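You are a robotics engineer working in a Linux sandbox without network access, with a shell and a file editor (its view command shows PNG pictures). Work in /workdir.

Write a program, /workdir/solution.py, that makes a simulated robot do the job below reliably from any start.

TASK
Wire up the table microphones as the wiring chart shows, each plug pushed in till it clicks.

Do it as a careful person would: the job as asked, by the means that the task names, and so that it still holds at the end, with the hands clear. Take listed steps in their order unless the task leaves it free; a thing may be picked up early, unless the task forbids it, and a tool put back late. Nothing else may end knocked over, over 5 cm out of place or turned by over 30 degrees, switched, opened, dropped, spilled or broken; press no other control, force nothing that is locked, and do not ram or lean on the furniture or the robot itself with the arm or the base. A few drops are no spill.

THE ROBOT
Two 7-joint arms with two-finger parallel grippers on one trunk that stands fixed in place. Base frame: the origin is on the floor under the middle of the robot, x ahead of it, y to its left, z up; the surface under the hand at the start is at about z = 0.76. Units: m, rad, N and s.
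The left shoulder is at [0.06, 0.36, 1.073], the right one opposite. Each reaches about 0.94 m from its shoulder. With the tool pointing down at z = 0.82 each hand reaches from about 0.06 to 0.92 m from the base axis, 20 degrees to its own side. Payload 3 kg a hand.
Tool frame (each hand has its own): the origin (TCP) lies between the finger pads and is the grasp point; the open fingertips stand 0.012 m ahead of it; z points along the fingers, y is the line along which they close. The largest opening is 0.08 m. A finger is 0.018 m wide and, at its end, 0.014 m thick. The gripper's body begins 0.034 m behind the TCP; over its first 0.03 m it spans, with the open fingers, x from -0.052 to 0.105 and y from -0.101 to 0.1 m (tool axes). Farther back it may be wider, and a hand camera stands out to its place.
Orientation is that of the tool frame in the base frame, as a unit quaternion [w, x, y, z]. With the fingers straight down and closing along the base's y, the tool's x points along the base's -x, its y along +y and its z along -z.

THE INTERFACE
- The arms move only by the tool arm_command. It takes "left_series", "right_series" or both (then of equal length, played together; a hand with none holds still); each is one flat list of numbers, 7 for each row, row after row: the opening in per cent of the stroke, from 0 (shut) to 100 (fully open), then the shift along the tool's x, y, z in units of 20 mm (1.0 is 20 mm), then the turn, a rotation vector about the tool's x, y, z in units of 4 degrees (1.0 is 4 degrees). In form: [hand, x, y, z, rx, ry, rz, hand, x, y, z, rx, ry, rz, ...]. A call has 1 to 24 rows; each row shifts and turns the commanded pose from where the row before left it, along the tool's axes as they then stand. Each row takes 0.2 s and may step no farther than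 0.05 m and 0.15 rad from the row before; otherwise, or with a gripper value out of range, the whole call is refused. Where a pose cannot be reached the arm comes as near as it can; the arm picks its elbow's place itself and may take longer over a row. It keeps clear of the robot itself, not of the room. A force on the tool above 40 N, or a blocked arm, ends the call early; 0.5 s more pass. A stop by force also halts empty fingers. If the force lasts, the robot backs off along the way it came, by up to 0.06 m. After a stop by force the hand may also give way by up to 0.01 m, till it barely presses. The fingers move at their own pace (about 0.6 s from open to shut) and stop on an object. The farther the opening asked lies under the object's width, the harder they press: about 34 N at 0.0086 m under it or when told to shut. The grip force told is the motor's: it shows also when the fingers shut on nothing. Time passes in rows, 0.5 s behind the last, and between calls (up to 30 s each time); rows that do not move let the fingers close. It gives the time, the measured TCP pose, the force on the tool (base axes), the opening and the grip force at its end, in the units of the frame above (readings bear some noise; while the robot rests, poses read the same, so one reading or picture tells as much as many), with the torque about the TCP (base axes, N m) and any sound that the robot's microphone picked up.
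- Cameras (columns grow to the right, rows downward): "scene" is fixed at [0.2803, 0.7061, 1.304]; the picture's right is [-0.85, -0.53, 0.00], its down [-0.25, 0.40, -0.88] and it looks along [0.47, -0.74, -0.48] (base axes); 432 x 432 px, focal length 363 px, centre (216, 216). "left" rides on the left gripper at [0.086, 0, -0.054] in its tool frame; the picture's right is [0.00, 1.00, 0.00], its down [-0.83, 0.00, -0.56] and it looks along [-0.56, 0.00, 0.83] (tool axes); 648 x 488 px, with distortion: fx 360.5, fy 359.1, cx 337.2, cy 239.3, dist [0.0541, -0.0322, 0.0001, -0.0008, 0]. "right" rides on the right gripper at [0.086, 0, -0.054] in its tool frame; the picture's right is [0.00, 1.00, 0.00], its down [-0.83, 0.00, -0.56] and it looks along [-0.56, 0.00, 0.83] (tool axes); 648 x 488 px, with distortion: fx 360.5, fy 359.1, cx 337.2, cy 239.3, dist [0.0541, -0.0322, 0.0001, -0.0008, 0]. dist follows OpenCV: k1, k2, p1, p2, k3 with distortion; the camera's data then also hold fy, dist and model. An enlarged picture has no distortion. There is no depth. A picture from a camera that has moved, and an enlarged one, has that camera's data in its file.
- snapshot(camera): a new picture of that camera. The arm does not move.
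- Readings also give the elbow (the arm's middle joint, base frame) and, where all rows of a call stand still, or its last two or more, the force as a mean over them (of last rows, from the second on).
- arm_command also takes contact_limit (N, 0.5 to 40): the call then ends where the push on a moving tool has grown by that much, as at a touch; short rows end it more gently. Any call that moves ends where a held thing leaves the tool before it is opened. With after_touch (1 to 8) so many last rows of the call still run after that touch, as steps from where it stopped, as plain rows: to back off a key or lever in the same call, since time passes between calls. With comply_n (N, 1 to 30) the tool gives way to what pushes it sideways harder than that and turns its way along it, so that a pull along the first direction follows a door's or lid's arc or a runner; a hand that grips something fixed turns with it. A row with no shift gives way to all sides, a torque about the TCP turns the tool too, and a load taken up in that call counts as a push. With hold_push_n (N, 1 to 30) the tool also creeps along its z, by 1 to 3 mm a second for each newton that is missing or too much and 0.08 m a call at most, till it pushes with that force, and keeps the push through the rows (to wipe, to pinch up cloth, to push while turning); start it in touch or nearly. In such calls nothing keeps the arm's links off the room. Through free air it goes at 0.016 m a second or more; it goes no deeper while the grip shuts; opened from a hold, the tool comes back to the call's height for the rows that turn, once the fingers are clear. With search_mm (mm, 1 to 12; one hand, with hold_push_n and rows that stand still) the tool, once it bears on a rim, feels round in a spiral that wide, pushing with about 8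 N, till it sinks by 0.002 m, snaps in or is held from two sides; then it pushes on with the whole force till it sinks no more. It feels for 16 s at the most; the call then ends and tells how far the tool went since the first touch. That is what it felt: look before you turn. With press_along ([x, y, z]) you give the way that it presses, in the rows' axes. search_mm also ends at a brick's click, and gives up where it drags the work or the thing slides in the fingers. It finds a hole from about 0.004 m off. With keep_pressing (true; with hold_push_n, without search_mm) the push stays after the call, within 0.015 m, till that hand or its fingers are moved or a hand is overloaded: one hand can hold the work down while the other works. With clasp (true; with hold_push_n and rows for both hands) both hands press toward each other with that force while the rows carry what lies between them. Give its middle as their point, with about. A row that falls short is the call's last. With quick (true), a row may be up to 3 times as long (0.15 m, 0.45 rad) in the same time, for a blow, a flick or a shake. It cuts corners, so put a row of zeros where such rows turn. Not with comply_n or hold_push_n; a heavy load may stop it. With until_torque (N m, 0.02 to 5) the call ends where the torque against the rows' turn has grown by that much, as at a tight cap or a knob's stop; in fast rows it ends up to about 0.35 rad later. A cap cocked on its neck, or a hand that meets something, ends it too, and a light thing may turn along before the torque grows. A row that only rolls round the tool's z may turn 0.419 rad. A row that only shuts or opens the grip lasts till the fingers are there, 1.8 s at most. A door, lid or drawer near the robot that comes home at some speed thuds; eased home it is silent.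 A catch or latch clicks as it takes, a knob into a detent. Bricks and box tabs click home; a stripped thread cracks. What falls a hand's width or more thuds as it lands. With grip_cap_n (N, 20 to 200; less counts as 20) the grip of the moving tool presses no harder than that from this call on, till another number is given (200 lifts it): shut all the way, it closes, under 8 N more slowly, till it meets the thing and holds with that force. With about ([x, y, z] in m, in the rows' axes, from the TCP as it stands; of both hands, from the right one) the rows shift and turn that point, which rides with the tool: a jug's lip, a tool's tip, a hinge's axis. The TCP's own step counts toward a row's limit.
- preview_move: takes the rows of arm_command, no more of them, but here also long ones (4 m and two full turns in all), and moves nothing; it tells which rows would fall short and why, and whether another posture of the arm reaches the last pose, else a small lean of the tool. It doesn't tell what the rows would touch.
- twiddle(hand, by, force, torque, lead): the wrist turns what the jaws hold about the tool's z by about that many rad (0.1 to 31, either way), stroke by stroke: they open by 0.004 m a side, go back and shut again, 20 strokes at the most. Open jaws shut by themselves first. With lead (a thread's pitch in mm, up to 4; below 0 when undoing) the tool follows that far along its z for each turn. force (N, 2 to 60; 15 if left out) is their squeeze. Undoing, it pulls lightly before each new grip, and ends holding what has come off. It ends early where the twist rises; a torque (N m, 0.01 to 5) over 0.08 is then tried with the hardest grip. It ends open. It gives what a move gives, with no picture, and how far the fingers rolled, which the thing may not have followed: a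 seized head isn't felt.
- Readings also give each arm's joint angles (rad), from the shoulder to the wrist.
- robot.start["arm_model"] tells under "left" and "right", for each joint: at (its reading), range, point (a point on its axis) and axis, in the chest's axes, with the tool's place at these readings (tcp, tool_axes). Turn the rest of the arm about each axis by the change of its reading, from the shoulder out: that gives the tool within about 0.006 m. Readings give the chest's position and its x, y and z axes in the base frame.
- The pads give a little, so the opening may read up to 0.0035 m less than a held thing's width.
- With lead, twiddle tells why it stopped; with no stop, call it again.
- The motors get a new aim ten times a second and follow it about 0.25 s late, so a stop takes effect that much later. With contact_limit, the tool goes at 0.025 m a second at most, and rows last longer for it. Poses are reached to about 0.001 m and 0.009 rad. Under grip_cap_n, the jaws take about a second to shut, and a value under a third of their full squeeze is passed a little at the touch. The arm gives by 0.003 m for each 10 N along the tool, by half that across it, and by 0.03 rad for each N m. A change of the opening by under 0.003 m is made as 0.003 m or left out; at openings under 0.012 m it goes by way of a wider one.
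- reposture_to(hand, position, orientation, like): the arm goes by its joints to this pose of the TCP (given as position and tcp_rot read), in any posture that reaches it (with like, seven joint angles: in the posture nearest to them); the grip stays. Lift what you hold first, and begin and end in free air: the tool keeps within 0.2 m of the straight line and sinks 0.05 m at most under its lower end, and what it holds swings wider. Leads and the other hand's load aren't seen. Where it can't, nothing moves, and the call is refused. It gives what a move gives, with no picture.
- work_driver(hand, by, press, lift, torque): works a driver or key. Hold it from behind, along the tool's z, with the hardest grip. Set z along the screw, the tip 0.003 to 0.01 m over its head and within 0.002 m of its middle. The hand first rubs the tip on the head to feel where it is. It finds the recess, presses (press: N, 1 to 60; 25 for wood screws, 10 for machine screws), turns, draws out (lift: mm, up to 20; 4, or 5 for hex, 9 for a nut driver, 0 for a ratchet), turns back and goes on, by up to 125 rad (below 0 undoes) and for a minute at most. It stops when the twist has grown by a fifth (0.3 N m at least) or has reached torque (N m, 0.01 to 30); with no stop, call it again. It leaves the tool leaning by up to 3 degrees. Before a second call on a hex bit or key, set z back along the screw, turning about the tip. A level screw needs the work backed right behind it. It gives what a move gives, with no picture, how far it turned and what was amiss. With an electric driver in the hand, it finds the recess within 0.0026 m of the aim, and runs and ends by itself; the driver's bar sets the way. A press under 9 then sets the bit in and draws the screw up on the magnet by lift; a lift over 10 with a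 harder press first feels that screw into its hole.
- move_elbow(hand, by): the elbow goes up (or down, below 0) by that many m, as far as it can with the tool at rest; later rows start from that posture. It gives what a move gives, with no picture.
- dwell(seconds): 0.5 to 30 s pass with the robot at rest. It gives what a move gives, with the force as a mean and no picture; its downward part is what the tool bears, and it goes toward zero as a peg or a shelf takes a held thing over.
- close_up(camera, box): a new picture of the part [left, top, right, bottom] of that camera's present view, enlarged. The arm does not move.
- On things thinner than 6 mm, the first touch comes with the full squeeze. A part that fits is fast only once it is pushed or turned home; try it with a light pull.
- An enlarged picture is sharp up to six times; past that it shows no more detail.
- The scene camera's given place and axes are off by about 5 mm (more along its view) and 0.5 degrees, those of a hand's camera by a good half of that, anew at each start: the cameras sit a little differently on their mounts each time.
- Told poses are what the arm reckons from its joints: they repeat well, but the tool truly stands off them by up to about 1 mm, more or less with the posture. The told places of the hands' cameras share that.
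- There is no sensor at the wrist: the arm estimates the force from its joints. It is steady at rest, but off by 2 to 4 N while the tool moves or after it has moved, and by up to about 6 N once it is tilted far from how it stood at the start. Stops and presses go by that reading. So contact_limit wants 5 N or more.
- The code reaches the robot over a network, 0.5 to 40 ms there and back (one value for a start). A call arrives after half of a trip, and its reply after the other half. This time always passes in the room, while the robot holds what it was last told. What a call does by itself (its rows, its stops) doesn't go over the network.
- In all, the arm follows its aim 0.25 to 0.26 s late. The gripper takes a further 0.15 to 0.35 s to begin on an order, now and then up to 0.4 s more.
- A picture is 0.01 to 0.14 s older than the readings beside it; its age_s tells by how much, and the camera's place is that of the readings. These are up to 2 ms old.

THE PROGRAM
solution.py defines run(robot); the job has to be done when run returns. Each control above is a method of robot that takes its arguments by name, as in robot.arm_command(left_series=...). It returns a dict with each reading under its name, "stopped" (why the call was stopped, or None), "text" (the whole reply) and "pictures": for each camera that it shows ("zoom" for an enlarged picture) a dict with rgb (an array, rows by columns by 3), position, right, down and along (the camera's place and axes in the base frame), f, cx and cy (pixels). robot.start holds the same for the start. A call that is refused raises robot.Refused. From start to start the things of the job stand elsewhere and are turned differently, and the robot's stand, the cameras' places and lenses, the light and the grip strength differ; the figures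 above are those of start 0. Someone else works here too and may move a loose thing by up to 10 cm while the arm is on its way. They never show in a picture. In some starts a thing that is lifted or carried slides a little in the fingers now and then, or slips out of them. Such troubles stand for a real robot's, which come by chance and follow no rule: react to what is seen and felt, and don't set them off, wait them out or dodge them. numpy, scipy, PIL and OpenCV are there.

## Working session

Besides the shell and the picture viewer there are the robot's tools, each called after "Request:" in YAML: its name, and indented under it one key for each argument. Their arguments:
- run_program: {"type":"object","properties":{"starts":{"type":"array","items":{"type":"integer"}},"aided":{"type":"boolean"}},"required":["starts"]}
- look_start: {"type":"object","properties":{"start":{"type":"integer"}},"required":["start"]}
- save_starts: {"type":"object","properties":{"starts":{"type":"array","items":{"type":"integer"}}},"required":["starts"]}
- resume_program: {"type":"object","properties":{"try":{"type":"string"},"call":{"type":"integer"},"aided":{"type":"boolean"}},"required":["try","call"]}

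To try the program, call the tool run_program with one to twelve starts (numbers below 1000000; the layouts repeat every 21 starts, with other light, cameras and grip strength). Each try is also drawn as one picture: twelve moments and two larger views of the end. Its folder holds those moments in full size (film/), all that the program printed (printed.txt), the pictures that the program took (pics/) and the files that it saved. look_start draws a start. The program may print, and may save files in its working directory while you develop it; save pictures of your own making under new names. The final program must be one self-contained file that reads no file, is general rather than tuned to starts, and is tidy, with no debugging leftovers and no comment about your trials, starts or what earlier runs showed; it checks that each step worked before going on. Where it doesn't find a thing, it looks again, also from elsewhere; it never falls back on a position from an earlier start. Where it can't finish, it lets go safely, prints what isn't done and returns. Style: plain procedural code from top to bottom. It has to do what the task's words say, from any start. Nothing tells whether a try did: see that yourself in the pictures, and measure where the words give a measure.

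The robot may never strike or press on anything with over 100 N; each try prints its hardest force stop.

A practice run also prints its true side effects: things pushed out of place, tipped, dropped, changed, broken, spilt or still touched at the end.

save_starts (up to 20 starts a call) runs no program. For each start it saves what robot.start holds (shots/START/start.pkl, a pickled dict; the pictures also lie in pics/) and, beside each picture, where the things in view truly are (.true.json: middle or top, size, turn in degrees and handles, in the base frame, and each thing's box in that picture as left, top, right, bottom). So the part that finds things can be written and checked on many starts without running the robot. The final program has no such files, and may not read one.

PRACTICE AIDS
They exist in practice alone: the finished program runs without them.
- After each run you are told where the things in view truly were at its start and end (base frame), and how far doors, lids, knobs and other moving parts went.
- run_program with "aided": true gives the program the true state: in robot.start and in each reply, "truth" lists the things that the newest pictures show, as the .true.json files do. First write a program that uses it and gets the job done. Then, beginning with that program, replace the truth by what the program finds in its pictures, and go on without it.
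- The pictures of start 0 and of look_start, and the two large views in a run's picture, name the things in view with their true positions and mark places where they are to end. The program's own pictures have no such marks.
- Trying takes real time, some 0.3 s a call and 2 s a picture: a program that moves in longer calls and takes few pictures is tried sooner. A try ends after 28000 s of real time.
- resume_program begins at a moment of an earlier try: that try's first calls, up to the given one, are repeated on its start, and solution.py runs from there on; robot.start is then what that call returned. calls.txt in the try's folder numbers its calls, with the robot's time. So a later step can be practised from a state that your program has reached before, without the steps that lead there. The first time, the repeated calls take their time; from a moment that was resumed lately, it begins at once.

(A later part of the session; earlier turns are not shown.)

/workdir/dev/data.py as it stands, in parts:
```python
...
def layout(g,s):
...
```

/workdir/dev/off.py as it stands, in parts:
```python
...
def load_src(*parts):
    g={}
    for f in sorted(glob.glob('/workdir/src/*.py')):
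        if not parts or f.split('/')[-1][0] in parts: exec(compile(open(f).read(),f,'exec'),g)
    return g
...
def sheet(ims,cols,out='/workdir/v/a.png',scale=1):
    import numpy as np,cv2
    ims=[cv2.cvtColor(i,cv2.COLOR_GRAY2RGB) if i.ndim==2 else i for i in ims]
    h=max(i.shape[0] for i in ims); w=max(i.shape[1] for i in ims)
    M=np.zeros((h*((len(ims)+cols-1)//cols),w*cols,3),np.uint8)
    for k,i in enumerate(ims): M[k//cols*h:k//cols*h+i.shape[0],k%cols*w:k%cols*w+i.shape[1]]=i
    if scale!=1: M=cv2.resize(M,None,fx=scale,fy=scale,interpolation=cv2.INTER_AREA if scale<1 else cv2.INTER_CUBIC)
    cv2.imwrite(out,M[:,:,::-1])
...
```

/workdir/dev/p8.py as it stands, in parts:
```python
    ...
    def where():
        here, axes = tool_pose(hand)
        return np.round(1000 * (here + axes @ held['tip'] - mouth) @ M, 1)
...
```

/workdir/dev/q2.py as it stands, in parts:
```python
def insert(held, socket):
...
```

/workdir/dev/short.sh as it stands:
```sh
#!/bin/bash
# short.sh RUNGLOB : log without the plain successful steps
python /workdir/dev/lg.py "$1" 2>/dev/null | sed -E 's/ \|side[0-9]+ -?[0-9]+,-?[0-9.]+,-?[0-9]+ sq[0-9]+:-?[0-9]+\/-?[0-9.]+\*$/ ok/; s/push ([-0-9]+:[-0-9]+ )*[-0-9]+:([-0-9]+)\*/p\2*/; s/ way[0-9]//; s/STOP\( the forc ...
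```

```bash
cd /workdir; cat src/b_camera.py src/c_units.py; cat dev/rlib.py; cat dev/dbg.py
```

```text
# ---------------------------------------------------------------- the hand cameras

CAMERA_MOUNT = np.array([0.086, 0.0, -0.054])
PAD_REAR_X, PAD_FRONT_X, PAD_TIP_Z, PAD_TOP_Z, PAD_DEPTH = 0.0112, -0.0055, 0.0086, -0.0073, 0.0081


def make_view(hand, picture):
    point, axes = tool_pose(hand)
    return {'rgb': picture['rgb'].astype(np.float32), 'tool': (point, axes),
            'origin': point + axes @ state['mount'][hand],
            'axes': np.array([picture['right'], picture['down'], picture['along']], float),
            'focal': np.array([picture['f'], picture.get('fy', picture['f'])]),
            'centre': np.array([picture['cx'], picture['cy']]) - 0.5,
            'dist': np.array(picture.get('dist', np.zeros(5)), float),
            'opening': state['now'][hand + '_opening'], 'hand': hand}


def look(hand):
    return make_view(hand, call('snapshot', camera=hand)['pictures'][hand])


def project(view, points):
    """Pixels of points; those behind the camera or far to its side land outside the picture."""
    local = (points - view['origin']) @ view['axes'].T
    depth = np.maximum(local[..., 2], 1e-4)
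    x, y = np.clip(local[..., 0] / depth, -1.3, 1.3), np.clip(local[..., 1] / depth, -1.0, 1.0)
    k1, k2, p1, p2, k3 = view['dist']
    r2 = np.minimum(x * x + y * y, 1.6)
    gain = 1 + r2 * (k1 + r2 * (k2 + r2 * k3))
    bent = np.stack([x * gain + 2 * p1 * x * y + p2 * (r2 + 2 * x * x),
                     y * gain + 2 * p2 * x * y + p1 * (r2 + 2 * y * y)], -1)
    return view['centre'] + view['focal'] * bent


def sample(image, pixels):
    flat = np.asarray(pixels, np.float32).reshape(-1, 2)
    padded = np.vstack([flat, np.zeros((-len(flat) % 512, 2), np.float32)]).reshape(-1, 512, 2)
    values = cv2.remap(image, padded, None, cv2.INTER_LINEAR, borderMode=cv2.BORDER_REPLICATE)
    return values.reshape((-1,) + image.shape[2:])[:len(flat)].reshape(pixels.shape[:-1] + image.shape[2:])


def blur(image, sigma):
    return cv2.GaussianBlur(np.asarray(image, np.float32), (0, 0), sigma)


def clear_of_fingers(view):
    """1 where the picture shows the room, 0 on its rim and on the hand's own fingers."""
    point, axes = view['tool']
    free = np.zeros(view['rgb'].shape[:2], np.uint8)
    free[2:-2, 2:-2] = 1
    for side in (-1, 1):
        corners = np.array([[x, side * (view['opening'] / 2 + y), z] for x in (-0.011, 0.013)
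                            for y, z in ((-0.002, 0.011), (0.016, 0.011), (-0.002, -0.012), (0.03, -0.04), (0.02, -0.01))])
        cv2.fillConvexPoly(free, cv2.convexHull(project(view, point + corners @ axes.T).astype(np.int32)), 0)
    return free.astype(np.float32)


def mount_seen_in(view):
    """Where the camera sits on the hand, from the edges of the finger pads in its picture."""
    point, axes = view['tool']
    half = view['opening'] / 2
    ends = np.array([edge for s in (-1, 1) for edge in (
        [(PAD_REAR_X, s * (half + PAD_DEPTH), PAD_TOP_Z + 0.002), (PAD_REAR_X - 0.001, s * (half + PAD_DEPTH), PAD_TIP_Z - 0.002)],
        [(PAD_REAR_X - 0.001, s * (half + 0.002), PAD_TIP_Z), (PAD_REAR_X - 0.001, s * (half + 0.007), PAD_TIP_Z)],
        [(PAD_FRONT_X, s * (half + 0.001), PAD_TOP_Z), (PAD_FRONT_X, s * (half + 0.005), PAD_TOP_Z)])])
    share = np.linspace(0, 1, 8)[None, :, None]
    edges = point + (ends[:, :1] * (1 - share) + ends[:, 1:] * share) @ axes.T
    pixels = project(view, edges)
    run = pixels[:, -1] - pixels[:, 0]
    normal = np.stack([-run[:, 1], run[:, 0]], 1) / np.linalg.norm(run, axis=1)[:, None]
    pads = project(view, point + np.repeat([[0, -half - 0.004, 0.002], [0, half + 0.004, 0.002]], 3, 0) @ axes.T)
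    normal *= np.sign(((pixels.mean(1) - pads) * normal).sum(1))[:, None]

    image = blur(view['rgb'], 1.0)
    steps = np.arange(-0.0105, 0.0106, 0.00075)
    offsets = np.stack(np.meshgrid(steps, steps, steps), -1).reshape(-1, 3)
    tried = project(view, edges - offsets[:, None, None])
    levels = np.log(image + 8)
    step = sample(levels, tried + 2.5 * normal[:, None]) - sample(levels, tried - 2.5 * normal[:, None])
    contrast = np.minimum(np.linalg.norm(step, axis=-1), 1.0)
    contrast[:, [0, 3]] = 2 * np.clip(step[:, [0, 3]].mean(-1), 0, 1)
    offset = offsets[np.argmax(contrast.mean((1, 2)) - 0.002 * ((offsets / 0.003) ** 2).sum(1))]

    for span in (5.0, 3.5):
        pixels = project(view, edges - offset)
        across = np.arange(-span, span + 0.01, 0.25)
        profile = sample(image, pixels[:, None] + across[:, None, None] * normal[:, None, None]).mean(2)
        slope = np.linalg.norm(profile[:, 8:] - profile[:, :-8], axis=-1) + 1e-3
        crest = np.maximum(slope - 0.7 * slope.max(1, keepdims=True), 0)
        found = pixels.mean(1) + normal * ((crest * across[4:-4]).sum(1) / crest.sum(1))[:, None]
        weight = np.minimum(slope.max(1) / 15, 1)
        offset = least_squares(lambda x: ((project(view, edges - x).mean(1) - found) * normal).sum(1) * weight,
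                               offset, x_scale=1e-3, loss='soft_l1', f_scale=0.7).x
    return axes.T @ (view['origin'] + offset - point)


def calibrate(hand, views):
    """Sets the camera's place on the hand from these pictures, and corrects them too."""
    state['mount'][hand] = np.median([mount_seen_in(view) for view in views], axis=0)
    for view in views:
        view['origin'] = view['tool'][0] + view['tool'][1] @ state['mount'][hand]


# ---------------------------------------------------------------- units and their sockets

LOW_Z, HIGH_Z = 0.784, 0.840
# Each socket: its colour, how far left of its unit's middle it is, and its height.
STACK_SOCKETS = {'control LINE': ('blue', -0.095, LOW_Z), 'control USB': ('white', -0.010, LOW_Z),
                 'control REC': ('red', 0.085, LOW_Z), 'call box USB': ('white', -0.056, HIGH_Z),
                 'recorder IN': ('red', 0.033, HIGH_Z), 'recorder PHONES': ('red', 0.093, HIGH_Z)}
SEAT_SOCKETS = {'IN': ('blue', 0.032, LOW_Z), 'OUT': ('blue', -0.032, LOW_Z)}
STACK_SIZE, SEAT_SIZE = (0.130, 0.244, 0.114), (0.120, 0.116, 0.0545)
PLATE_HOLE = {'blue': (0.0148, 0.0112), 'white': (0.0134, 0.0058), 'red': (0.0055, 0.0055)}


def colour_level(rgb, colour):
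    red, green, blue = np.moveaxis(rgb, -1, 0)
    if colour == 'blue':
        return np.maximum(blue - np.maximum(red, (red + green) / 2), 0)
    if colour == 'red':
        return np.maximum(red - 1.75 * green + 0.25 * blue, 0)
    return np.minimum(np.minimum(red, green), blue)


def plate_pattern(colour, across, up, soft):
    """How strongly a socket's plate shows its colour at these offsets from its middle."""
    def box(width, height):
        return (np.clip((width / 2 - np.abs(across)) / soft + 0.5, 0, 1)
                * np.clip((height / 2 - np.abs(up)) / soft + 0.5, 0, 1))
    face = 0.65 if colour == 'white' else 0.0
    return face + (1 - face) * box(0.022, 0.017) - box(*PLATE_HOLE[colour])


def plate_map(view, colour, places):
    """How well a plate fits the picture at each of these places."""
    level = blur(colour_level(view['rgb'], colour), 0.8)
    across, up = (a.ravel() for a in np.meshgrid(np.array([-13, -9, -4.5, 0, 4.5, 9, 13]) / 1000,
                                                 np.array([-10.5, -7, -2, 2, 7, 10.5]) / 1000))
    pattern = plate_pattern(colour, across, up, 0.002)
    pattern = (pattern - pattern.mean()) / np.linalg.norm(pattern - pattern.mean())
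    middle = project(view, places)
    rise = project(view, places + 0.01 * UP) - middle
    best = np.zeros(places.shape[:-1])
    for heading in (-20, 0, 20):
        side = project(view, places + 0.01 * leftward(heading)) - middle
        values = np.stack([sample(level, middle + 100 * (a * side + u * rise)) for a, u in zip(across, up)], -1)
        values -= values.mean(-1, keepdims=True)
        best = np.maximum(best, values @ pattern / np.sqrt((values ** 2).sum(-1) + 300))
    return best * sample(clear_of_fingers(view), middle)


def find_plates(views, colour, z=LOW_Z):
    """The empty sockets of a colour at this height, from left to right."""
    x, y = np.meshgrid(np.arange(0.68, 0.92, 0.002), np.arange(-0.80, 0.50, 0.0015), indexing='ij')
    places = np.dstack([x, y, np.full_like(x, z)])
    fit = np.max([plate_map(view, colour, places) for view in views], axis=0)
    peaks = (fit == ndimage.maximum_filter(fit, size=(41, 41))) & (fit > 0.72)
    return sorted(places[peaks], key=lambda place: -place[1])


def make_unit(place, heading, size, sockets):
    return {'place': at_height(place, TABLE_Z), 'heading': heading, 'size': size, 'sockets': sockets}


def unit_of(socket):
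    return next(unit for unit in state['units'].values() if socket in unit['sockets'])


def socket_place(unit, name):
    _, left, z = unit['sockets'][name]
    return at_height(unit['place'] + left * leftward(unit['heading']), z)


def find_units(views):
    """The stack of control unit, call box and recorder, and the four seats; None unless all are seen."""
    blues = find_plates(views, 'blue')
    span = STACK_SOCKETS['control REC'][1] - STACK_SOCKETS['control LINE'][1]
    pairs = [(red, blue) for red in find_plates(views, 'red') for blue in blues
             if red[1] > blue[1] and abs(np.linalg.norm(red - blue) - span) < 0.010]
    if not pairs:
        return None
    rec, line = pairs[0]
    heading = heading_of(rec - line) - 90
    units = {'stack': make_unit(line - STACK_SOCKETS['control LINE'][1] * leftward(heading), heading,
                                STACK_SIZE, STACK_SOCKETS)}
    rest = [blue for blue in blues if blue[1] < line[1]]
    while len(rest) > 1:
        left = rest.pop(0)
        if abs(np.linalg.norm(left - rest[0]) - 2 * SEAT_SOCKETS['IN'][1]) < 0.011:
            right, name = rest.pop(0), f'seat {len(units)}'
            units[name] = make_unit((left + right) / 2, heading_of(left - right) - 90, SEAT_SIZE,
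                                    {f'{name} {port}': socket for port, socket in SEAT_SOCKETS.items()})
    return units if len(units) == 5 else None


def follow_unit(view, socket):
    """Shifts a unit that has been moved to where a picture shows this socket of it."""
    unit = unit_of(socket)
    colour, left, z = unit['sockets'][socket]
    others = project(view, np.array([socket_place(other, name) for other in state['units'].values()
                                     for name in other['sockets'] if name != socket]))
    shifts = [plate - socket_place(unit, socket) for plate in find_plates([view], colour, z)
              if np.linalg.norm(others - project(view, plate), axis=1).min() > 12]
    shifts = [shift for shift in shifts if np.linalg.norm(shift) < 0.12]
    if shifts:
        twin_on_right = any((kind, height) == (colour, z) and offset < left for kind, offset, height in unit['sockets'].values())
        unit['place'] = unit['place'] + shifts[0 if twin_on_right else -1]
        dbg('  FOLLOW', socket, shifts)


def plate_ray(view, unit, name, within=0.007):
    """The direction in which the picture shows a socket's middle, or None."""
    colour, place, left = unit['sockets'][name][0], socket_place(unit, name), leftward(unit['heading'])
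    grain, reach = 0.00025, int(within / 0.00025)
    across, up = np.meshgrid(np.arange(-54 - reach, 55 + reach) * grain, np.arange(-42 - reach, 43 + reach) * grain)
    pixels = project(view, place + across[..., None] * left + up[..., None] * UP)
    if sample(clear_of_fingers(view), pixels[reach:-reach, reach:-reach]).min() < 0.5:
        return None
    pattern = plate_pattern(colour, across, up, 0.0008)[reach:-reach, reach:-reach]
    fit = cv2.matchTemplate(sample(colour_level(view['rgb'], colour), pixels), pattern.astype(np.float32),
                            cv2.TM_CCOEFF_NORMED)
    if fit.max() < 0.7:
        return None
    crest = np.maximum(fit - fit.max() + 0.03, 0)
    row, column = np.array(ndimage.center_of_mass(crest)) - reach
    ray = place + grain * (column * left + row * UP) - view['origin']
    return ray / np.linalg.norm(ray)


def fit_unit(unit, views):
    """Moves a unit to where the pictures show its sockets; returns the sightings."""
    def misses(x, sightings):
        trial = {**unit, 'place': at_height(x, TABLE_Z), 'heading': 1000 * x[2]}
        offsets = [np.cross(socket_place(trial, name) + x[3] * UP - view['origin'], ray) for name, view, ray in sightings]
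        return 1000 * np.append(np.ravel(offsets), 0.5 * x[3])

    for _ in range(2):
        sightings = [(name, view, plate_ray(view, unit, name)) for name in unit['sockets'] for view in views]
        sightings = [sighting for sighting in sightings if sighting[2] is not None]
        if len({name for name, _, _ in sightings}) < 2:
            break
        x = least_squares(misses, [*unit['place'][:2], unit['heading'] / 1000, 0], args=(sightings,),
                          x_scale=1e-3, loss='soft_l1').x
        unit.update(place=at_height(x, TABLE_Z), heading=1000 * x[2], rise=x[3])
    return sightings


def face_heading(view, unit):
    """A unit's heading, from the edge that its light face makes with the table."""
    turn, back, left = np.meshgrid(np.arange(-15, 15.1, 0.25), np.arange(-0.008, 0.0081, 0.0004),
                                   np.linspace(-0.45, 0.45, 40) * unit['size'][1], indexing='ij')
    heading = np.radians(unit['heading'] + turn)
    edge = (unit['place'] + back[..., None] * ahead(unit['heading'])
            + left[..., None] * np.stack([-np.sin(heading), np.cos(heading), 0 * heading], -1))
    level = np.log(blur(colour_level(view['rgb'], 'white'), 1.0) + 20)
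    above, below = project(view, edge + 0.001 * UP), project(view, edge - 0.001 * UP)
    step = np.clip(sample(level, above) - sample(level, below), 0, 1) * sample(clear_of_fingers(view), below)
    return unit['heading'] + turn.flat[step.mean(-1).argmax() * turn.shape[-1]]

def restore(robot, f):
    v = pickle.load(open('/workdir/runs/' + f, 'rb'))
    state.update(v['state']); state.update(robot=robot, now=dict(robot.start), units=v['units'], wired=v['wired'], latched={}, clicked=False, held=v['held'], tipped=1)
    note_obstacles(); return v
def show(tag, hand='right'):
    print(tag, np.round(stance(hand)[0], 3), np.round(stance(hand)[1:], 1), 'q', np.round(state['now'][hand + '_joint angles'], 2), 'elbow', np.round(state['now'][hand + '_elbow'], 2))
def plugs_true(colour):
    call('snapshot', camera='scene')
    return [[*map(int, np.round(1000 * np.array(t["centre"]))), round(t['yaw'] + 90), t["foot_top_z"]] for t in state['now']['truth'] if 'plug' in t['name'] and colour in t['name']]
def near_true(hand, colour, place):
    v = dbg_look(hand, 'x')
    c = [t for t in state['now']['truth'] if 'plug' in t['name'] and colour in t['name'] and np.linalg.norm(np.array(t['centre']) - place) < 0.06]
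    return [(t['centre'], t['foot_top_z'], t['yaw'], t['tilt']) for t in c]
def tp(tag, hand, socket):
    v = dbg_look(hand, tag); home = plug_in(socket); c = home['colour']
    ts = [t for t in state['now']['truth'] if 'plug' in t['name'] and c in t['name'] and np.linalg.norm(np.array(t['centre']) - home['place']) < 0.04]
    rack = [t for t in state['now']['truth'] if 'control' in t['name'] or 'rack' in t['name']]
    if tag == 'first': print(ts, rack)
    dbg(tag, [(np.round(1000 * (np.array(t['centre']) - home['place']) @ level_axes(home['heading']), 1), 'yaw', t['yaw'] + 90 - home['heading'], 'tilt', t['tilt'], t['foot_top_z']) for t in ts],
        'F', np.round(force_on(hand) @ level_axes(home['heading']), 1), 'hand', np.round(1000 * (stance(hand)[0] - home['place']) @ level_axes(home['heading']), 1), np.round(stance(hand)[1:], 1), state['clicked'])
def rel(tag, hand, socket, ref='white'):
    v = dbg_look(hand, tag); home = plug_in(socket); c = home['colour']
    T = state['now']['truth']
    ts = [t for t in T if 'plug' in t['name'] and c in t['name'] and np.linalg.norm(np.array(t['centre']) - home['place']) < 0.06]
    rs = [t for t in T if 'plug' in t['name'] and ref in t['name'] and abs(t['centre'][2] - 0.784) < 0.004]
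    dbg(tag, [(t['centre'], t['yaw'], t['tilt']) for t in ts + rs], [1000 * (np.array(t['centre']) - r['centre']) @ ahead(r['yaw'] + 90) for t in ts for r in rs], state['clicked'])
def replan(robot, run, n, pair):
    import glob
    fs = {int(f.split('/')[-1][1:4]): f for f in glob.glob(f'/workdir/runs/{run}/v*.pkl')}
    v = restore(robot, run + '/' + fs[n].split('/')[-1]); V = []
    while n in fs and fs[n].endswith('_over.pkl') and len(V) < 5:
        w = pickle.load(open(fs[n], 'rb')); n -= 1; w['rgb'] = w['rgb'].astype(np.float32)
        if w['hand'] != v['hand']: break
        V.append(mark_colours(w))
    state.update(table=map_table(V), snags=0, failed=[(p, g and Grip(*g)) for p, g in state['failed']], latched={s: True for s in state['wired']})
    state['allowed'] = {socket: socket_costs(socket) for sockets in CHART for socket in sockets}
    return sort_leads(pair, 0)
def lowest(colour):
    call('snapshot', camera='scene')
    c = [t for t in state['now']['truth'] if 'plug' in t['name'] and colour in t['name'] and 0.775 < t['centre'][2] < 0.95 and t['centre'][0] < 0.775]
    return [[int(1000 * x) for x in t['centre']] for t in c]

import pickle
DBG = {'n': 0}
np.set_printoptions(precision=4, suppress=True, linewidth=200)
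def dbg(*a):
    def f(x):
        if isinstance(x, (float, np.floating)): return round(float(x), 3 if abs(x) < 1 else 1) if abs(x) > 0.03 else round(float(x), 4)
        if isinstance(x, np.ndarray): return [f(y) for y in x]
        if isinstance(x, (tuple, list)): return [f(y) for y in x]
        return x
    with open('log.txt', 'a') as o: print(f"[{state['now']['t']:.0f}|{DBG['n']}|c{DBG.get('calls', 0)}]", *[f(x) for x in a], file=o)
def dbg_keep(view, tag):
    DBG['n'] += 1
    v = dict(view); v['rgb'] = view['rgb'].astype(np.uint8); v['truth'] = state['now'].get('truth'); v['t'] = state['now']['t']
    v['units'] = state.get('units'); v['wired'] = list(state.get('wired', [])); v['held'] = state.get('held')
    v['state'] = {k: state[k] for k in ('heading', 'opening', 'mount', 'working', 'failed', 'moves') if k in state}; v['calls'] = DBG.get('calls', 0)
    v['state']['failed'] = [(p, g and tuple(g)) for p, g in state['failed']]
    pickle.dump(v, open(f"v{DBG['n']:03d}_{tag}.pkl", 'wb'))
def dbg_look(hand, tag):
    v = look(hand); dbg_keep(v, tag); return v
def dbg_end():
    dbg('END', len(state['wired']))
    if state.get('units'):
        for hand, stops in (('left', (0.26, 0.0)), ('right', (-0.25, -0.52))):
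            for y in stops: travel(hand, np.array([0.62, y, 0.925]), 0, 22); dbg_look(hand, 'end')
def V(*a): return np.array(a, float)
_call = call
def call(name, **arguments):
    DBG['calls'] = DBG.get('calls', 0) + 1
    reply = _call(name, **arguments)
    for line in reply['text'].split('\n'):
        if line.startswith('heard') and 'snap' not in line: dbg('  ', line[:60])
    return reply
def dbg_front(hand, socket):
    if socket not in STACK_SOCKETS: dbg_look(hand, 'front')
def dbg_true():
    out = []
    for t in state['now'].get('truth') or []:
        if 'plug' in t['name']:
            c = t['name'].split()[0]; h = t['yaw'] + 90
            out.append({'colour': c, 'heading': h, 'tilt': t['tilt'], 'place': np.array(t['centre']) - ahead(h) * (TIP_LENGTH[c] - BOOT_LENGTH) / 2})
    return out

def dbg_step(cost, step, d, steps):
    P = lambda p: f"{p['place'][0]:.2f},{p['place'][1]:.2f},{wrap(p['heading']):.0f}"
    G = lambda h, g: f"{h[0].upper()}{g.tilt}{'r' if g.roll else ''}{'t' if g.turn else ''}{'b' if g.back == 0.015 else ''}"
    n = step.__name__
    if n == 'plug_up': t = f"{d[2].replace('seat ', 'S').replace('control ', '')} {G(d[3], d[4])} c{cost:.0f} @{P(d[0])}"
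    elif n == 'move_plug': t = f"move c{cost:.0f} {P(d[0])} {G(d[1], d[2])} > {P(d[3])}"
    elif n == 'move_lead': t = f"hoist {d[2][0]['colour']} c{cost:.0f} {P(d[2][0])} {G(d[0], d[1])} > {P(d[3][0])}"
    else: t = f"rake c{cost:.0f} {d[0][0].upper()} {d[1][0]:.2f},{d[1][1]:.2f} > {d[2][0]:.2f},{d[2][1]:.2f}"
    dbg(' STEP', t, 'of', sorted((round(float(s[0]), 1), s[1].__name__[-4:]) for s in steps)[:6])
```

```bash
cd /workdir; dev/short.sh '063_start36*' 200; grep -n "STEP\|SCAN\|laid\|gripped\|ROLL\|thud\|CLEAR" runs/063_start36/log.txt | head -90
```

```text
== 063_start36
[20|8|c18] CLEAR hoist white c10 .66,.22,114 L10t > .62,.55,90 |hov 0.35 |laid [2.5, -0.756, 0.122] swing 116.5
[92|13|c43] CLEAR hoist red c19 .69,-.02,-84 L10r > .60,.30,-90 |laid [-0.4, 0.318, -0.205] swing 35.7 STOP40
[155|18|c72] LINE L30 c7 @.67,.10,-97 t7.6 p12*
[199|25|c105] S1 IN L20 c0 @.67,.38,67 t7.7 |side29 2,0.1,-1 STOP60 ok
[280|35|c167] CLEAR hoist blue c12 .56,-.10,100 R20 > .72,-.76,-90 |laid [-2.0, 0.639, -0.298] swing 10.0
[342|41|c199] S1 OUT R20 c2 @.70,-.09,88 |sock 4,2,-2 t1.7 t3.3 t8.6 |side45 0,-0.1,-1 |side46 -0,-0.7,4 STOP61*
[494|60|c323] CLEAR hoist blue c8 .62,-.52,-168 R10t > .64,-.69,-90 |laid [0.5, -0.388, 1.0] swing 102.6
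[564|66|c351] CLEAR hoist blue c10 .69,-.54,-14 R20 > .70,-.79,-90 |laid [0.1, 0.309, 0.496] swing 39.3
[630|72|c380] spares0/1
[716|90|c445] spares0/1 S3 IN R20 c0 @.69,-.40,-80 |sock 4,-1,-3 t2.2>2.3>3.4>5.4 |side94 -1,0.6,2 STOP41 |side95 8,1.9,0 STOP47*
[793|100|c512] NONE
[814|109|c531] NONE
[835|118|c550] S3 OUT R20 c2 @.67,-.38,-4 |sock 3,2,-2 |hov 0.32 w12.4 |ROLL OVER |heard: thud |heard: thud
[865|125|c573] NONE
[884|134|c592] NONE
[904|143|c611]
[921|147|c620] USB L30 c8 @.63,.22,-88 t3.8 p13*
[1084|180|c755] NONE
[1106|189|c776] NONE
[1126|198|c795] rake c16 L .81,.70 > .78,.57
[1157|203|c812] NONE
[1176|212|c831] NONE
[1197|221|c850] S3 OUT R20 c4 @.54,-.72,50 |hov 0.00
[1216|228|c864] NONE
[1236|237|c883] NONE
[1258|246|c902]
[1286|255|c922] NONE
[1306|264|c941] NONE
[1326|273|c960] |END ['seat 3 OUT', 'seat 4 IN']
1:[20|8|c18] SCAN ['control LINE', 'seat 1 IN'] [] 2 2 [[7, 29, 0], [13, 23, 1], [3, 22, 1]]
2:[20|8|c18]   CLEAR
3:[20|8|c18]  STEP hoist white c10 0.66,0.22,114 L10t > 0.62,0.55,90 of [[9.9, 'lead'], [17.6, 'lead']]
5:[35|9|c26]   gripped 0.0151 [-0.079, -0.0, 12.6] [[0.663, 0.225, 0.779], -64.2, 9.8, 0.493] [-0.1, 0.7, 1.3]
6:[79|9|c31]   laid [2.5, -0.756, 0.122] swing 116.5
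7:[92|13|c43] SCAN ['control LINE', 'seat 1 IN'] [] 2 2 [[5, 31, 0], [11, 25, 1], [2, 34, 0]]
8:[92|13|c43]   CLEAR
9:[92|13|c43]  STEP hoist red c19 0.69,-0.02,-84 L10r > 0.60,0.30,-90 of [[18.5, 'lead']]
11:[107|14|c51]   gripped 0.012 [-0.242, -0.0, 13.7] [[0.689, -0.0114, 0.78], -83.2, 10.1, 9.9] [1.1, 0.7, 4.2]
12:[138|14|c58]   laid [-0.4, 0.318, -0.205] swing 35.7
15:[155|18|c72] SCAN ['control LINE', 'seat 1 IN'] [] 2 2 [[2, 34, 0], [3, 33, 0], [2, 34, 0]]
16:[155|18|c72]  STEP LINE L30 c7 @0.67,0.10,-97 of [[7.2, 'g_up'], [10.6, 'lead'], [12.7, 'rake'], [32.7, 'rake']]
19:[175|20|c82]   gripped 0.0149 [-3.1, -0.0, 16.2] [[0.672, 0.114, 0.779], -96.7, 29.8, -0.134] [1.5, -0.2, 1.0]
28:[199|25|c105] SCAN ['control LINE', 'seat 1 IN'] ['control LINE'] 2 2 [[3, 33, 0], [2, 34, 0], [2, 34, 0]]
29:[199|25|c105]  STEP S1 IN L20 c0 @0.67,0.38,67 of [[0.2, 'g_up']]
32:[217|27|c115]   gripped 0.0151 [-0.842, -0.0, 14.2] [[0.666, 0.377, 0.78], 70.1, 19.9, 0.422] [-0.6, -0.1, 1.0]
50:[280|35|c167] SCAN ['seat 1 OUT', 'seat 2 IN'] [] 2 2 [[3, 33, 0], [1, 33, 0], [2, 26, 0]]
51:[280|35|c167]   CLEAR
52:[280|35|c167]  STEP hoist blue c12 0.56,-0.10,100 R20 > 0.72,-0.76,-90 of [[12.1, 'lead']]
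54:[295|36|c175]   gripped 0.0149 [-0.208, 0.0, 14.6] [[0.566, -0.111, 0.78], 98.0, 19.8, -0.663] [0.5, 1.3, -0.2]
55:[322|36|c183]   laid [-2.0, 0.639, -0.298] swing 10.0
57:[342|41|c199] SCAN ['seat 1 OUT', 'seat 2 IN'] [] 2 2 [[2, 34, 0], [2, 34, 0], [7, 29, 0]]
58:[342|41|c199]  STEP S1 OUT R20 c2 @0.70,-0.09,88 of [[1.7, 'g_up'], [30.9, 'g_up']]
61:[357|43|c209]   gripped 0.0149 [-0.147, 0.0, 14.4] [[0.694, -0.098, 0.78], 88.0, 20.0, -0.555] [0.4, 0.7, -1.5]
86:[432|51|c274] SCAN ['seat 1 OUT', 'seat 2 IN'] ['seat 1 OUT'] 2 2 [[5, 31, 0], [2, 34, 0], [7, 29, 0]]
87:[432|51|c274]  STEP S2 IN R20 c0 @0.67,-0.25,-78 of [[0.5, 'g_up']]
90:[449|53|c284]   gripped 0.0149 [0.203, 0.0, 13.6] [[0.672, -0.246, 0.779], -81.1, 19.5, -0.125] [-1.2, -0.1, -1.7]
104:[494|60|c323] SCAN ['seat 2 OUT', 'seat 3 IN'] [] 1 1 [[7, 29, 0], [3, 33, 1]]
105:[494|60|c323]   CLEAR
106:[494|60|c323]  STEP hoist blue c8 0.62,-0.52,-168 R10t > 0.64,-0.69,-90 of [[8.3, 'lead'], [16.7, 'lead']]
108:[507|61|c331]   gripped 0.0151 [-0.175, -0.0, 11.8] [[0.625, -0.513, 0.778], 11.2, 9.9, -0.16] [-0.7, 1.0, -1.2]
109:[550|61|c337]   laid [0.5, -0.388, 1.0] swing 102.6
110:[564|66|c351] SCAN ['seat 2 OUT', 'seat 3 IN'] [] 1 1 [[7, 23, 0], [4, 32, 1]]
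111:[564|66|c351]   CLEAR
112:[564|66|c351]  STEP hoist blue c10 0.69,-0.54,-14 R20 > 0.70,-0.79,-90 of [[9.8, 'lead'], [12.7, 'lead']]
114:[576|67|c357]   gripped 0.0151 [-0.396, 0.0, 14.3] [[0.679, -0.543, 0.78], -15.3, 19.7, 0.335] [-1.2, -0.1, -1.3]
115:[609|67|c364]   laid [0.1, 0.309, 0.496] swing 39.3
117:[630|72|c380] SCAN ['seat 2 OUT', 'seat 3 IN'] [] 0 1 [[3, 33, 0]]
119:[655|81|c401] SCAN ['seat 2 OUT', 'seat 3 IN'] [] 0 1 [[4, 50, 0]]
120:[655|81|c401]  STEP S2 OUT R20 c3 @0.71,-0.47,66 of [[2.8, 'g_up'], [23.8, 'g_up']]
123:[672|83|c409]   gripped 0.0149 [-0.373, 0.0, 13.9] [[0.701, -0.481, 0.779], 65.8, 19.9, 0.269] [0.7, 0.7, -0.5]
136:[716|90|c445] SCAN ['seat 2 OUT', 'seat 3 IN'] ['seat 2 OUT'] 0 1 [[6, 26, 0]]
137:[716|90|c445]  STEP S3 IN R20 c0 @0.69,-0.40,-80 of [[0.4, 'g_up']]
140:[732|92|c455]   gripped 0.0153 [-0.0131, -0.0, 14.6] [[0.688, -0.393, 0.78], -79.5, 20.0, 0.132] [-1.5, -0.4, -1.4]
165:[793|100|c512] SCAN ['seat 3 OUT', 'seat 4 IN'] [] 0 0 []
166:[814|109|c531] SCAN ['seat 3 OUT', 'seat 4 IN'] [] 0 0 []
167:[835|118|c550] SCAN ['seat 3 OUT', 'seat 4 IN'] [] 0 0 [[51, 11, 0]]
168:[835|118|c550]  STEP S3 OUT R20 c2 @0.67,-0.38,-4 of [[1.9, 'g_up'], [42.4, 'g_up']]
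171:[850|120|c560]   gripped 0.0124 [-0.778, 0.0, 14.4] [[0.666, -0.375, 0.78], -11.9, 20.1, -0.222] [-0.5, -0.3, -0.9]
172:[850|120|c560]   ROLL OVER
173:[854|120|c562]    heard: thud
174:[856|120|c563]    heard: thud
175:[865|125|c573] SCAN ['seat 3 OUT', 'seat 4 IN'] [] 0 0 []
176:[884|134|c592] SCAN ['seat 3 OUT', 'seat 4 IN'] [] 0 0 []
177:[904|143|c611] SCAN ['seat 3 OUT', 'seat 4 IN'] [] 0 0 [[23, 0, 0]]
178:[921|147|c620] SCAN ['control USB', 'call box USB'] [] 1 1 [[3, 33, 0], [3, 33, 0]]
179:[921|147|c620]  STEP USB L30 c8 @0.63,0.22,-88 of [[8.4, 'g_up'], [8.4, 'lead'], [15.5, 'rake'], [27.0, 'g_up'], [34.4, 'rake']]
182:[937|149|c628]   gripped 0.0149 [-3.3, -0.0, 16.4] [[0.626, 0.234, 0.779], -87.7, 29.8, -0.191] [1.4, -1.6, 0.3]
191:[960|154|c651] SCAN ['control USB', 'call box USB'] ['control USB'] 1 1 [[8, 28, 0], [2, 34, 0]]
192:[960|154|c651]  STEP call box USB L20 c1 @0.62,0.47,92 of [[1.5, 'g_up']]
195:[974|156|c659]   gripped 0.0149 [-0.424, 0.0, 14.5] [[0.619, 0.467, 0.78], 92.9, 20.0, -0.508] [-0.1, -0.7, 2.3]
204:[997|161|c682] SCAN ['control REC', 'recorder IN'] [] 0 0 [[2, 34, 0]]
205:[997|161|c682]  STEP REC L30 c4 @0.60,0.30,-90 of [[4.2, 'g_up'], [8.7, 'lead'], [11.8, 'rake'], [23.4, 'g_up'], [30.8, 'rake']]
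208:[1012|163|c691]   gripped 0.0118 [-3.4, -0.0, 16.6] [[0.601, 0.312, 0.779], -88.1, 30.2, -0.0157] [0.3, -1.8, 1.3]
218:[1037|168|c714] SCAN ['control REC', 'recorder IN'] ['control REC'] 0 0 [[3, 33, 0]]
219:[1037|168|c714]  STEP recorder IN L20 c0 @0.60,0.56,86 of [[0.3, 'g_up']]
222:[1049|170|c722]   gripped 0.012 [-0.205, 0.0, 14.5] [[0.604, 0.548, 0.78], 86.2, 20.3, 0.098] [-0.7, -0.8, 0.8]
230:[1084|180|c755] SCAN ['seat 3 OUT', 'seat 4 IN'] [] 0 0 []
232:[1106|189|c776] SCAN ['seat 3 OUT', 'seat 4 IN'] [] 0 0 []
233:[1126|198|c795] SCAN ['seat 3 OUT', 'seat 4 IN'] [] 0 0 [[69, 3, 0]]
234:[1126|198|c795]  STEP rake c16 L 0.81,0.70 > 0.78,0.57 of [[15.7, 'rake']]
235:[1157|203|c812] SCAN ['seat 3 OUT', 'seat 4 IN'] [] 0 0 []
236:[1176|212|c831] SCAN ['seat 3 OUT', 'seat 4 IN'] [] 0 0 []
237:[1197|221|c850] SCAN ['seat 3 OUT', 'seat 4 IN'] [] 0 0 [[71, 1, 0]]
238:[1197|221|c850]  STEP S3 OUT R20 c4 @0.54,-0.72,50 of [[3.9, 'g_up']]
241:[1216|228|c864] SCAN ['seat 3 OUT', 'seat 4 IN'] [] 0 0 []
242:[1236|237|c883] SCAN ['seat 3 OUT', 'seat 4 IN'] [] 0 0 []
243:[1258|246|c902] SCAN ['seat 3 OUT', 'seat 4 IN'] [] 0 0 [[22, 0, 0]]
244:[1286|255|c922] SCAN ['seat 3 OUT', 'seat 4 IN'] [] 0 0 []
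245:[1306|264|c941] SCAN ['seat 3 OUT', 'seat 4 IN'] [] 0 0 []
246:[1326|273|c960] SCAN ['seat 3 OUT', 'seat 4 IN'] [] 0 0 [[24, 0, 0]]
```

```bash
cd /workdir; cat dev/maps2.py; cat dev/plan_at.py; ls runs/063_start36 | head -150 | tr '\n' ' '
```

```text
# maps2.py cols scale RUN:n,n RUN:n ... : top views of scans from several runs on one sheet
import sys,re; sys.path.insert(0,'/workdir/dev')
from data import *
g=load_src('a','b','c','d'); ims=[]
for a in sys.argv[3:]:
    r,ns=a.split(':'); fs={int(f.split('/')[-1][1:4]):f for f in glob.glob(glob.glob(f'/workdir/runs/{r}')[0]+'/v*.pkl')}
    for n in map(int,ns.split(',')):
        V=[]; k=n
        while k in fs and fs[k].endswith('_over.pkl') and len(V)<5:
            v=loadv(fs[k]); k-=1
            if V and (v['hand']!=V[0]['hand'] or V[-1]['t']-v['t']>5): break
            V.append(v)
        y0=0.78 if np.mean([v['origin'][1] for v in V])>0 else 0.17
        x,y=np.meshgrid(np.arange(0.87,0.52,-0.001),np.arange(y0,y0-1.03,-0.001),indexing='ij'); P=np.dstack([x,y,0*x+0.765])
        best=np.full(x.shape,9.0); im=np.zeros(x.shape+(3,),np.uint8)
        for v in V:
            px=g['project'](v,P); d=np.where(g['sample'](g['clear_of_fingers'](v),px)>.99,np.linalg.norm(P-v['origin'],axis=-1),9); m=d<best
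            im[m]=g['sample'](v['rgb'],px)[m]; best=np.minimum(best,d)
        cv2.putText(im,f"{r.split('start')[-1]} v{n} t{V[0]['t']:.0f}",(4,22),0,0.8,(0,255,0),2); ims.append(im)
sheet(ims,int(sys.argv[1]),scale=float(sys.argv[2]))
# from plan_at import *; own = at('061_start34', 27, 0)
import sys,re; sys.path.insert(0,'/workdir/dev')
from data import *
g=load_src(); g['dbg']=lambda *a:None; S=g['state']; globals().update({k:v for k,v in g.items() if not k.startswith('__') and k!='g'})
np.set_printoptions(precision=3,suppress=True,linewidth=200)
def at(run,n,pair,misses=0):
    fs={int(f.split('/')[-1][1:4]):f for f in glob.glob(f'/workdir/runs/{run}/v*.pkl')}
    V=[]; k=n
    while k in fs and fs[k].endswith('_over.pkl') and len(V)<5:
        v=loadv(fs[k]); k-=1
        if V and (v['hand']!=V[0]['hand'] or V[-1]['t']-v['t']>5): break
        V.append(v)
    S.update(V[0]['state']); S.update(units=V[0]['units'],wired=V[0]['wired'],snags=0); S['failed']=[(p,x and g['Grip'](*x)) for p,x in S['failed']]
    g['note_obstacles'](); S['table']=g['map_table']([g['mark_colours'](v) for v in V])
    S['allowed']={s:g['socket_costs'](s) for ss in g['CHART'] for s in ss}
    return g['sort_leads'](g['CHART'][pair],misses)
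calls.txt film film.png log.txt pics printed.txt solution.py v001_unit.pkl v002_unit.pkl v003_unit.pkl v004_unit.pkl v005_over.pkl v006_over.pkl v007_over.pkl v008_over.pkl v009_hover.pkl v010_over.pkl v011_over.pkl v012_over.pkl v013_over.pkl v014_hover.pkl v015_over.pkl v016_over.pkl v017_over.pkl v018_over.pkl v019_socket.pkl v020_hover.pkl v021_before.pkl v022_over.pkl v023_over.pkl v024_over.pkl v025_over.pkl v026_socket.pkl v027_hover.pkl v028_before.pkl v029_side.pkl v030_side.pkl v031_over.pkl v032_over.pkl v033_over.pkl v034_over.pkl v035_over.pkl v036_hover.pkl v037_over.pkl v038_over.pkl v039_over.pkl v040_over.pkl v041_over.pkl v042_socket.pkl v043_hover.pkl v044_before.pkl v045_side.pkl v046_side.pkl v047_over.pkl v048_over.pkl v049_over.pkl v050_over.pkl v051_over.pkl v052_socket.pkl v053_hover.pkl v054_before.pkl v055_side.pkl v056_over.pkl v057_over.pkl v058_over.pkl v059_over.pkl v060_over.pkl v061_hover.pkl v062_over.pkl v063_over.pkl v064_over.pkl v065_over.pkl v066_over.pkl v067_hover.pkl v068_over.pkl v069_over.pkl v070_over.pkl v071_over.pkl v072_over.pkl v073_over.pkl v074_over.pkl v075_over.pkl v076_over.pkl v077_over.pkl v078_over.pkl v079_over.pkl v080_over.pkl v081_over.pkl v082_socket.pkl v083_hover.pkl v084_before.pkl v085_side.pkl v086_over.pkl v087_over.pkl v088_over.pkl v089_over.pkl v090_over.pkl v091_socket.pkl v092_hover.pkl v093_before.pkl v094_side.pkl v095_side.pkl v096_over.pkl v097_over.pkl v098_over.pkl v099_over.pkl v100_over.pkl v101_over.pkl v102_over.pkl v103_over.pkl v104_over.pkl v105_over.pkl v106_over.pkl v107_over.pkl v108_over.pkl v109_over.pkl v110_over.pkl v111_over.pkl v112_over.pkl v113_over.pkl v114_over.pkl v115_over.pkl v116_over.pkl v117_over.pkl v118_over.pkl v119_socket.pkl v120_hover.pkl v121_over.pkl v122_over.pkl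 v123_over.pkl v124_over.pkl v125_over.pkl v126_over.pkl v127_over.pkl v128_over.pkl v129_over.pkl v130_over.pkl v131_over.pkl v132_over.pkl v133_over.pkl v134_over.pkl v135_over.pkl v136_over.pkl v137_over.pkl v138_over.pkl v139_over.pkl v140_over.pkl v141_over.pkl v142_over.pkl v143_over.pkl 
```

```bash
cd /workdir; python3 dev/maps2.py 1 1.2 063_start36:35,41,66,72
```

```text
(no output)
```

View /workdir/v/a.png

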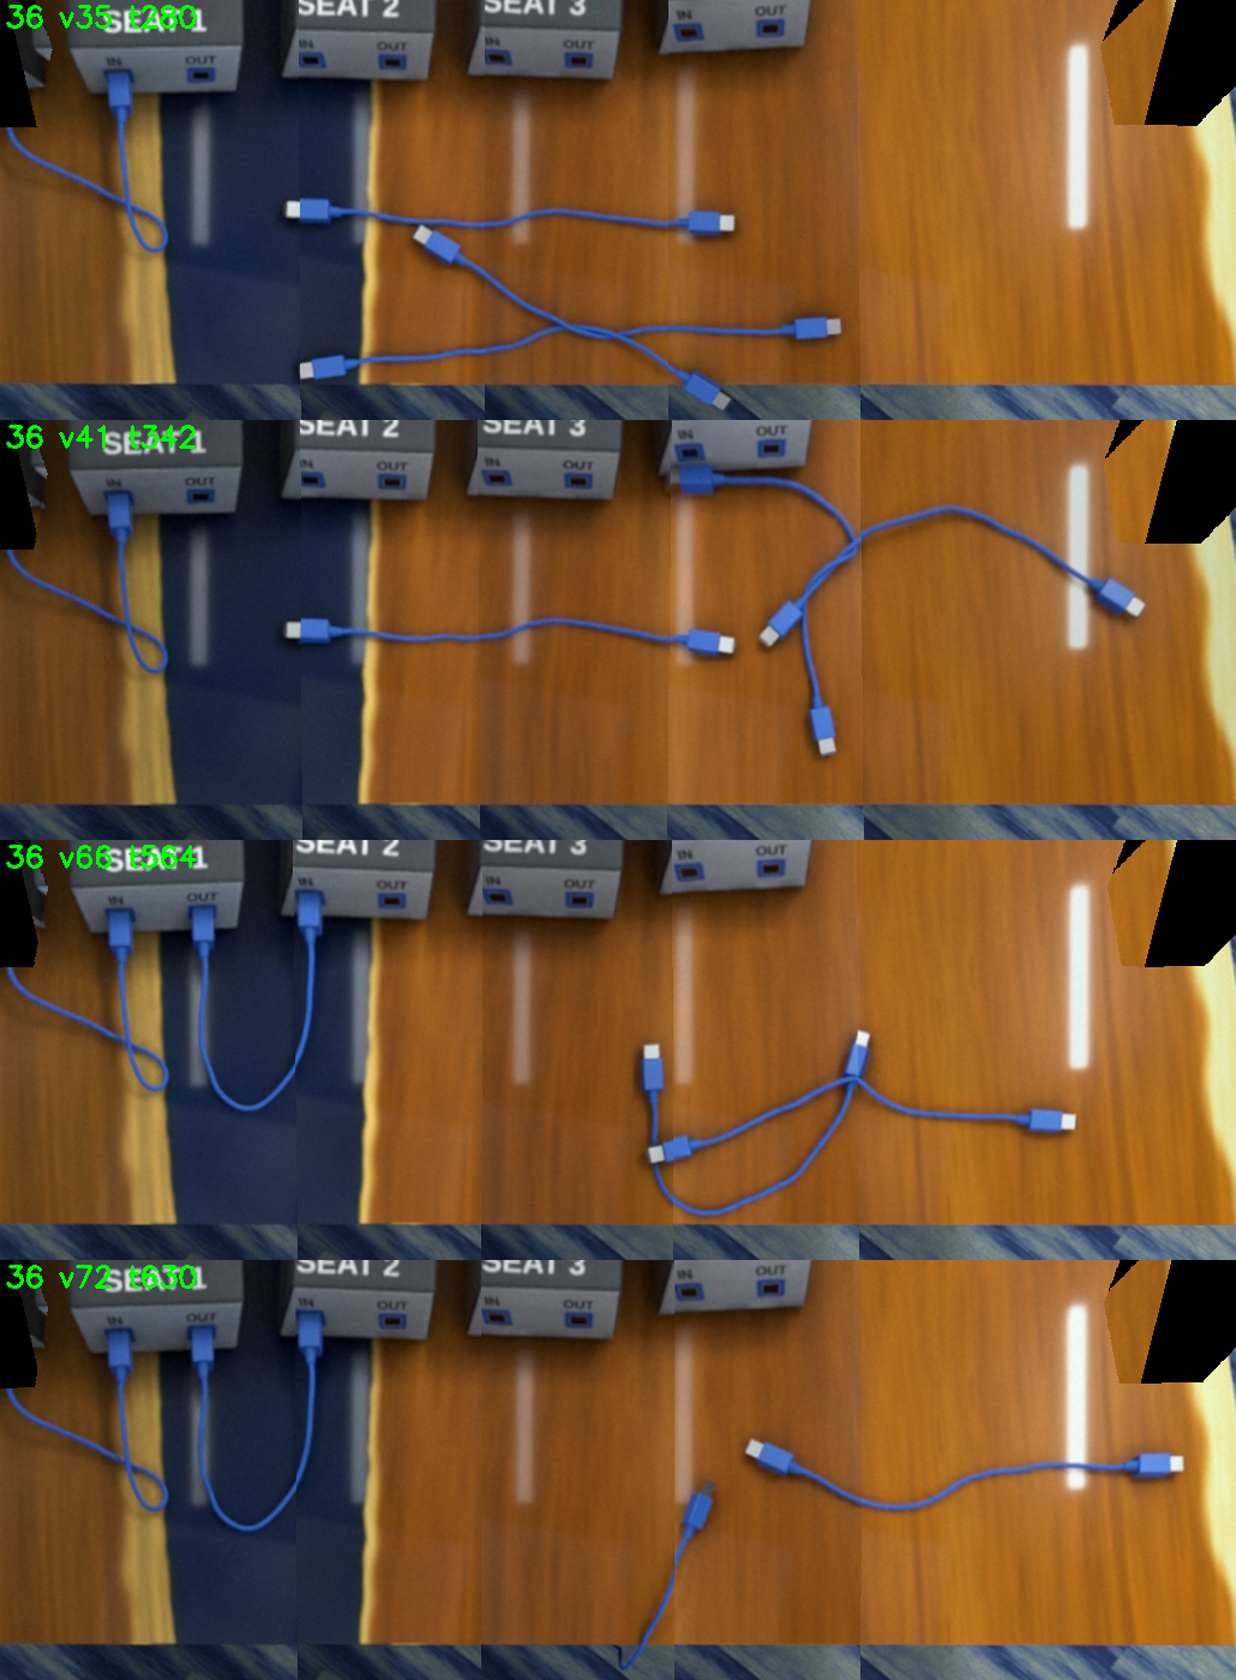

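```bash
cd /workdir; cat dev/data.py; cat > dev/t_cross.py <<'EOF'
import sys; sys.path.insert(0,'/workdir/dev')
from data import *
g=load_src(); g['dbg']=lambda *a:None; S=g['state']
ims=[]
for s in range(20):
    V,units,leads=layout(g,s)[:3]
    V=[v for v in V if v['origin'][1]<0.1]
    x,y=np.meshgrid(np.arange(0.82,0.53,-0.001),np.arange(0.1,-0.65,-0.001),indexing='ij'); P=np.dstack([x,y,0*x+0.765])
    best=np.full(x.shape,9.0); im=np.zeros(x.shape+(3,),np.uint8)
    for v in V:
        px=g['project'](v,P); d=np.where(g['sample'](g['clear_of_fingers'](v),px)>.99,np.linalg.norm(P-v['origin'],axis=-1),9); m=d<best
        im[m]=g['sample'](v['rgb'],px)[m]; best=np.minimum(best,d)
    cv2.putText(im,f"{s}",(4,280),0,1.2,(0,255,0),2); ims.append(im)
sheet(ims,3,scale=0.7)
EOF
python3 dev/t_cross.py
```

```text
import sys,os; sys.path.insert(0,'/workdir/dev')
from off import *
import numpy as np, cv2
def loadv(f):
    v=pickle.load(open(f,'rb')); v['rgb']=v['rgb'].astype(np.float32); return v
def true_plugs(g,truth):
    out=[]; k=-1
    for t in truth or []:
        if 'lead' in t['name']: k+=1
        elif 'plug' in t['name']:
            c=t['name'].split()[0]; h=t['yaw']+90
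            out.append({'colour':c,'heading':h,'tilt':t['tilt'],'lead':k,'place':np.array(t['centre'])-g['ahead'](h)*(g['TIP_LENGTH'][c]-g['BOOT_LENGTH'])/2})
    return out
def layout(g,s):
    f=f'/workdir/dev/cache/l{s}.pkl'
    if not os.path.exists(f):
        os.makedirs('/workdir/dev/cache',exist_ok=True)
        if s<10:
            import t_units; V=t_units.prep(s); gg=t_units.g
            units=gg['find_units']([v for n,v in V.items() if n[0]=='u' or 'right' in n]); over=[v for n,v in V.items() if n[0]=='o']; allv=list(V.values())
        else:
            allv=[loadv(x) for x in sorted(glob.glob(f'/workdir/runs/025_start{s}/v*.pkl'))]; over=allv[4:]; units=allv[-1]['units']; gg=g
        if units:
            for u in units.values(): gg['fit_unit'](u,allv)
        plugs=[]
        for v in over:
            for p in true_plugs(g,v['truth']):
                if not any(np.linalg.norm(p['place']-q['place'])<0.004 for q in plugs): plugs.append(p)
        pickle.dump((over,units,plugs),open(f,'wb'))
    return pickle.load(open(f,'rb'))
```

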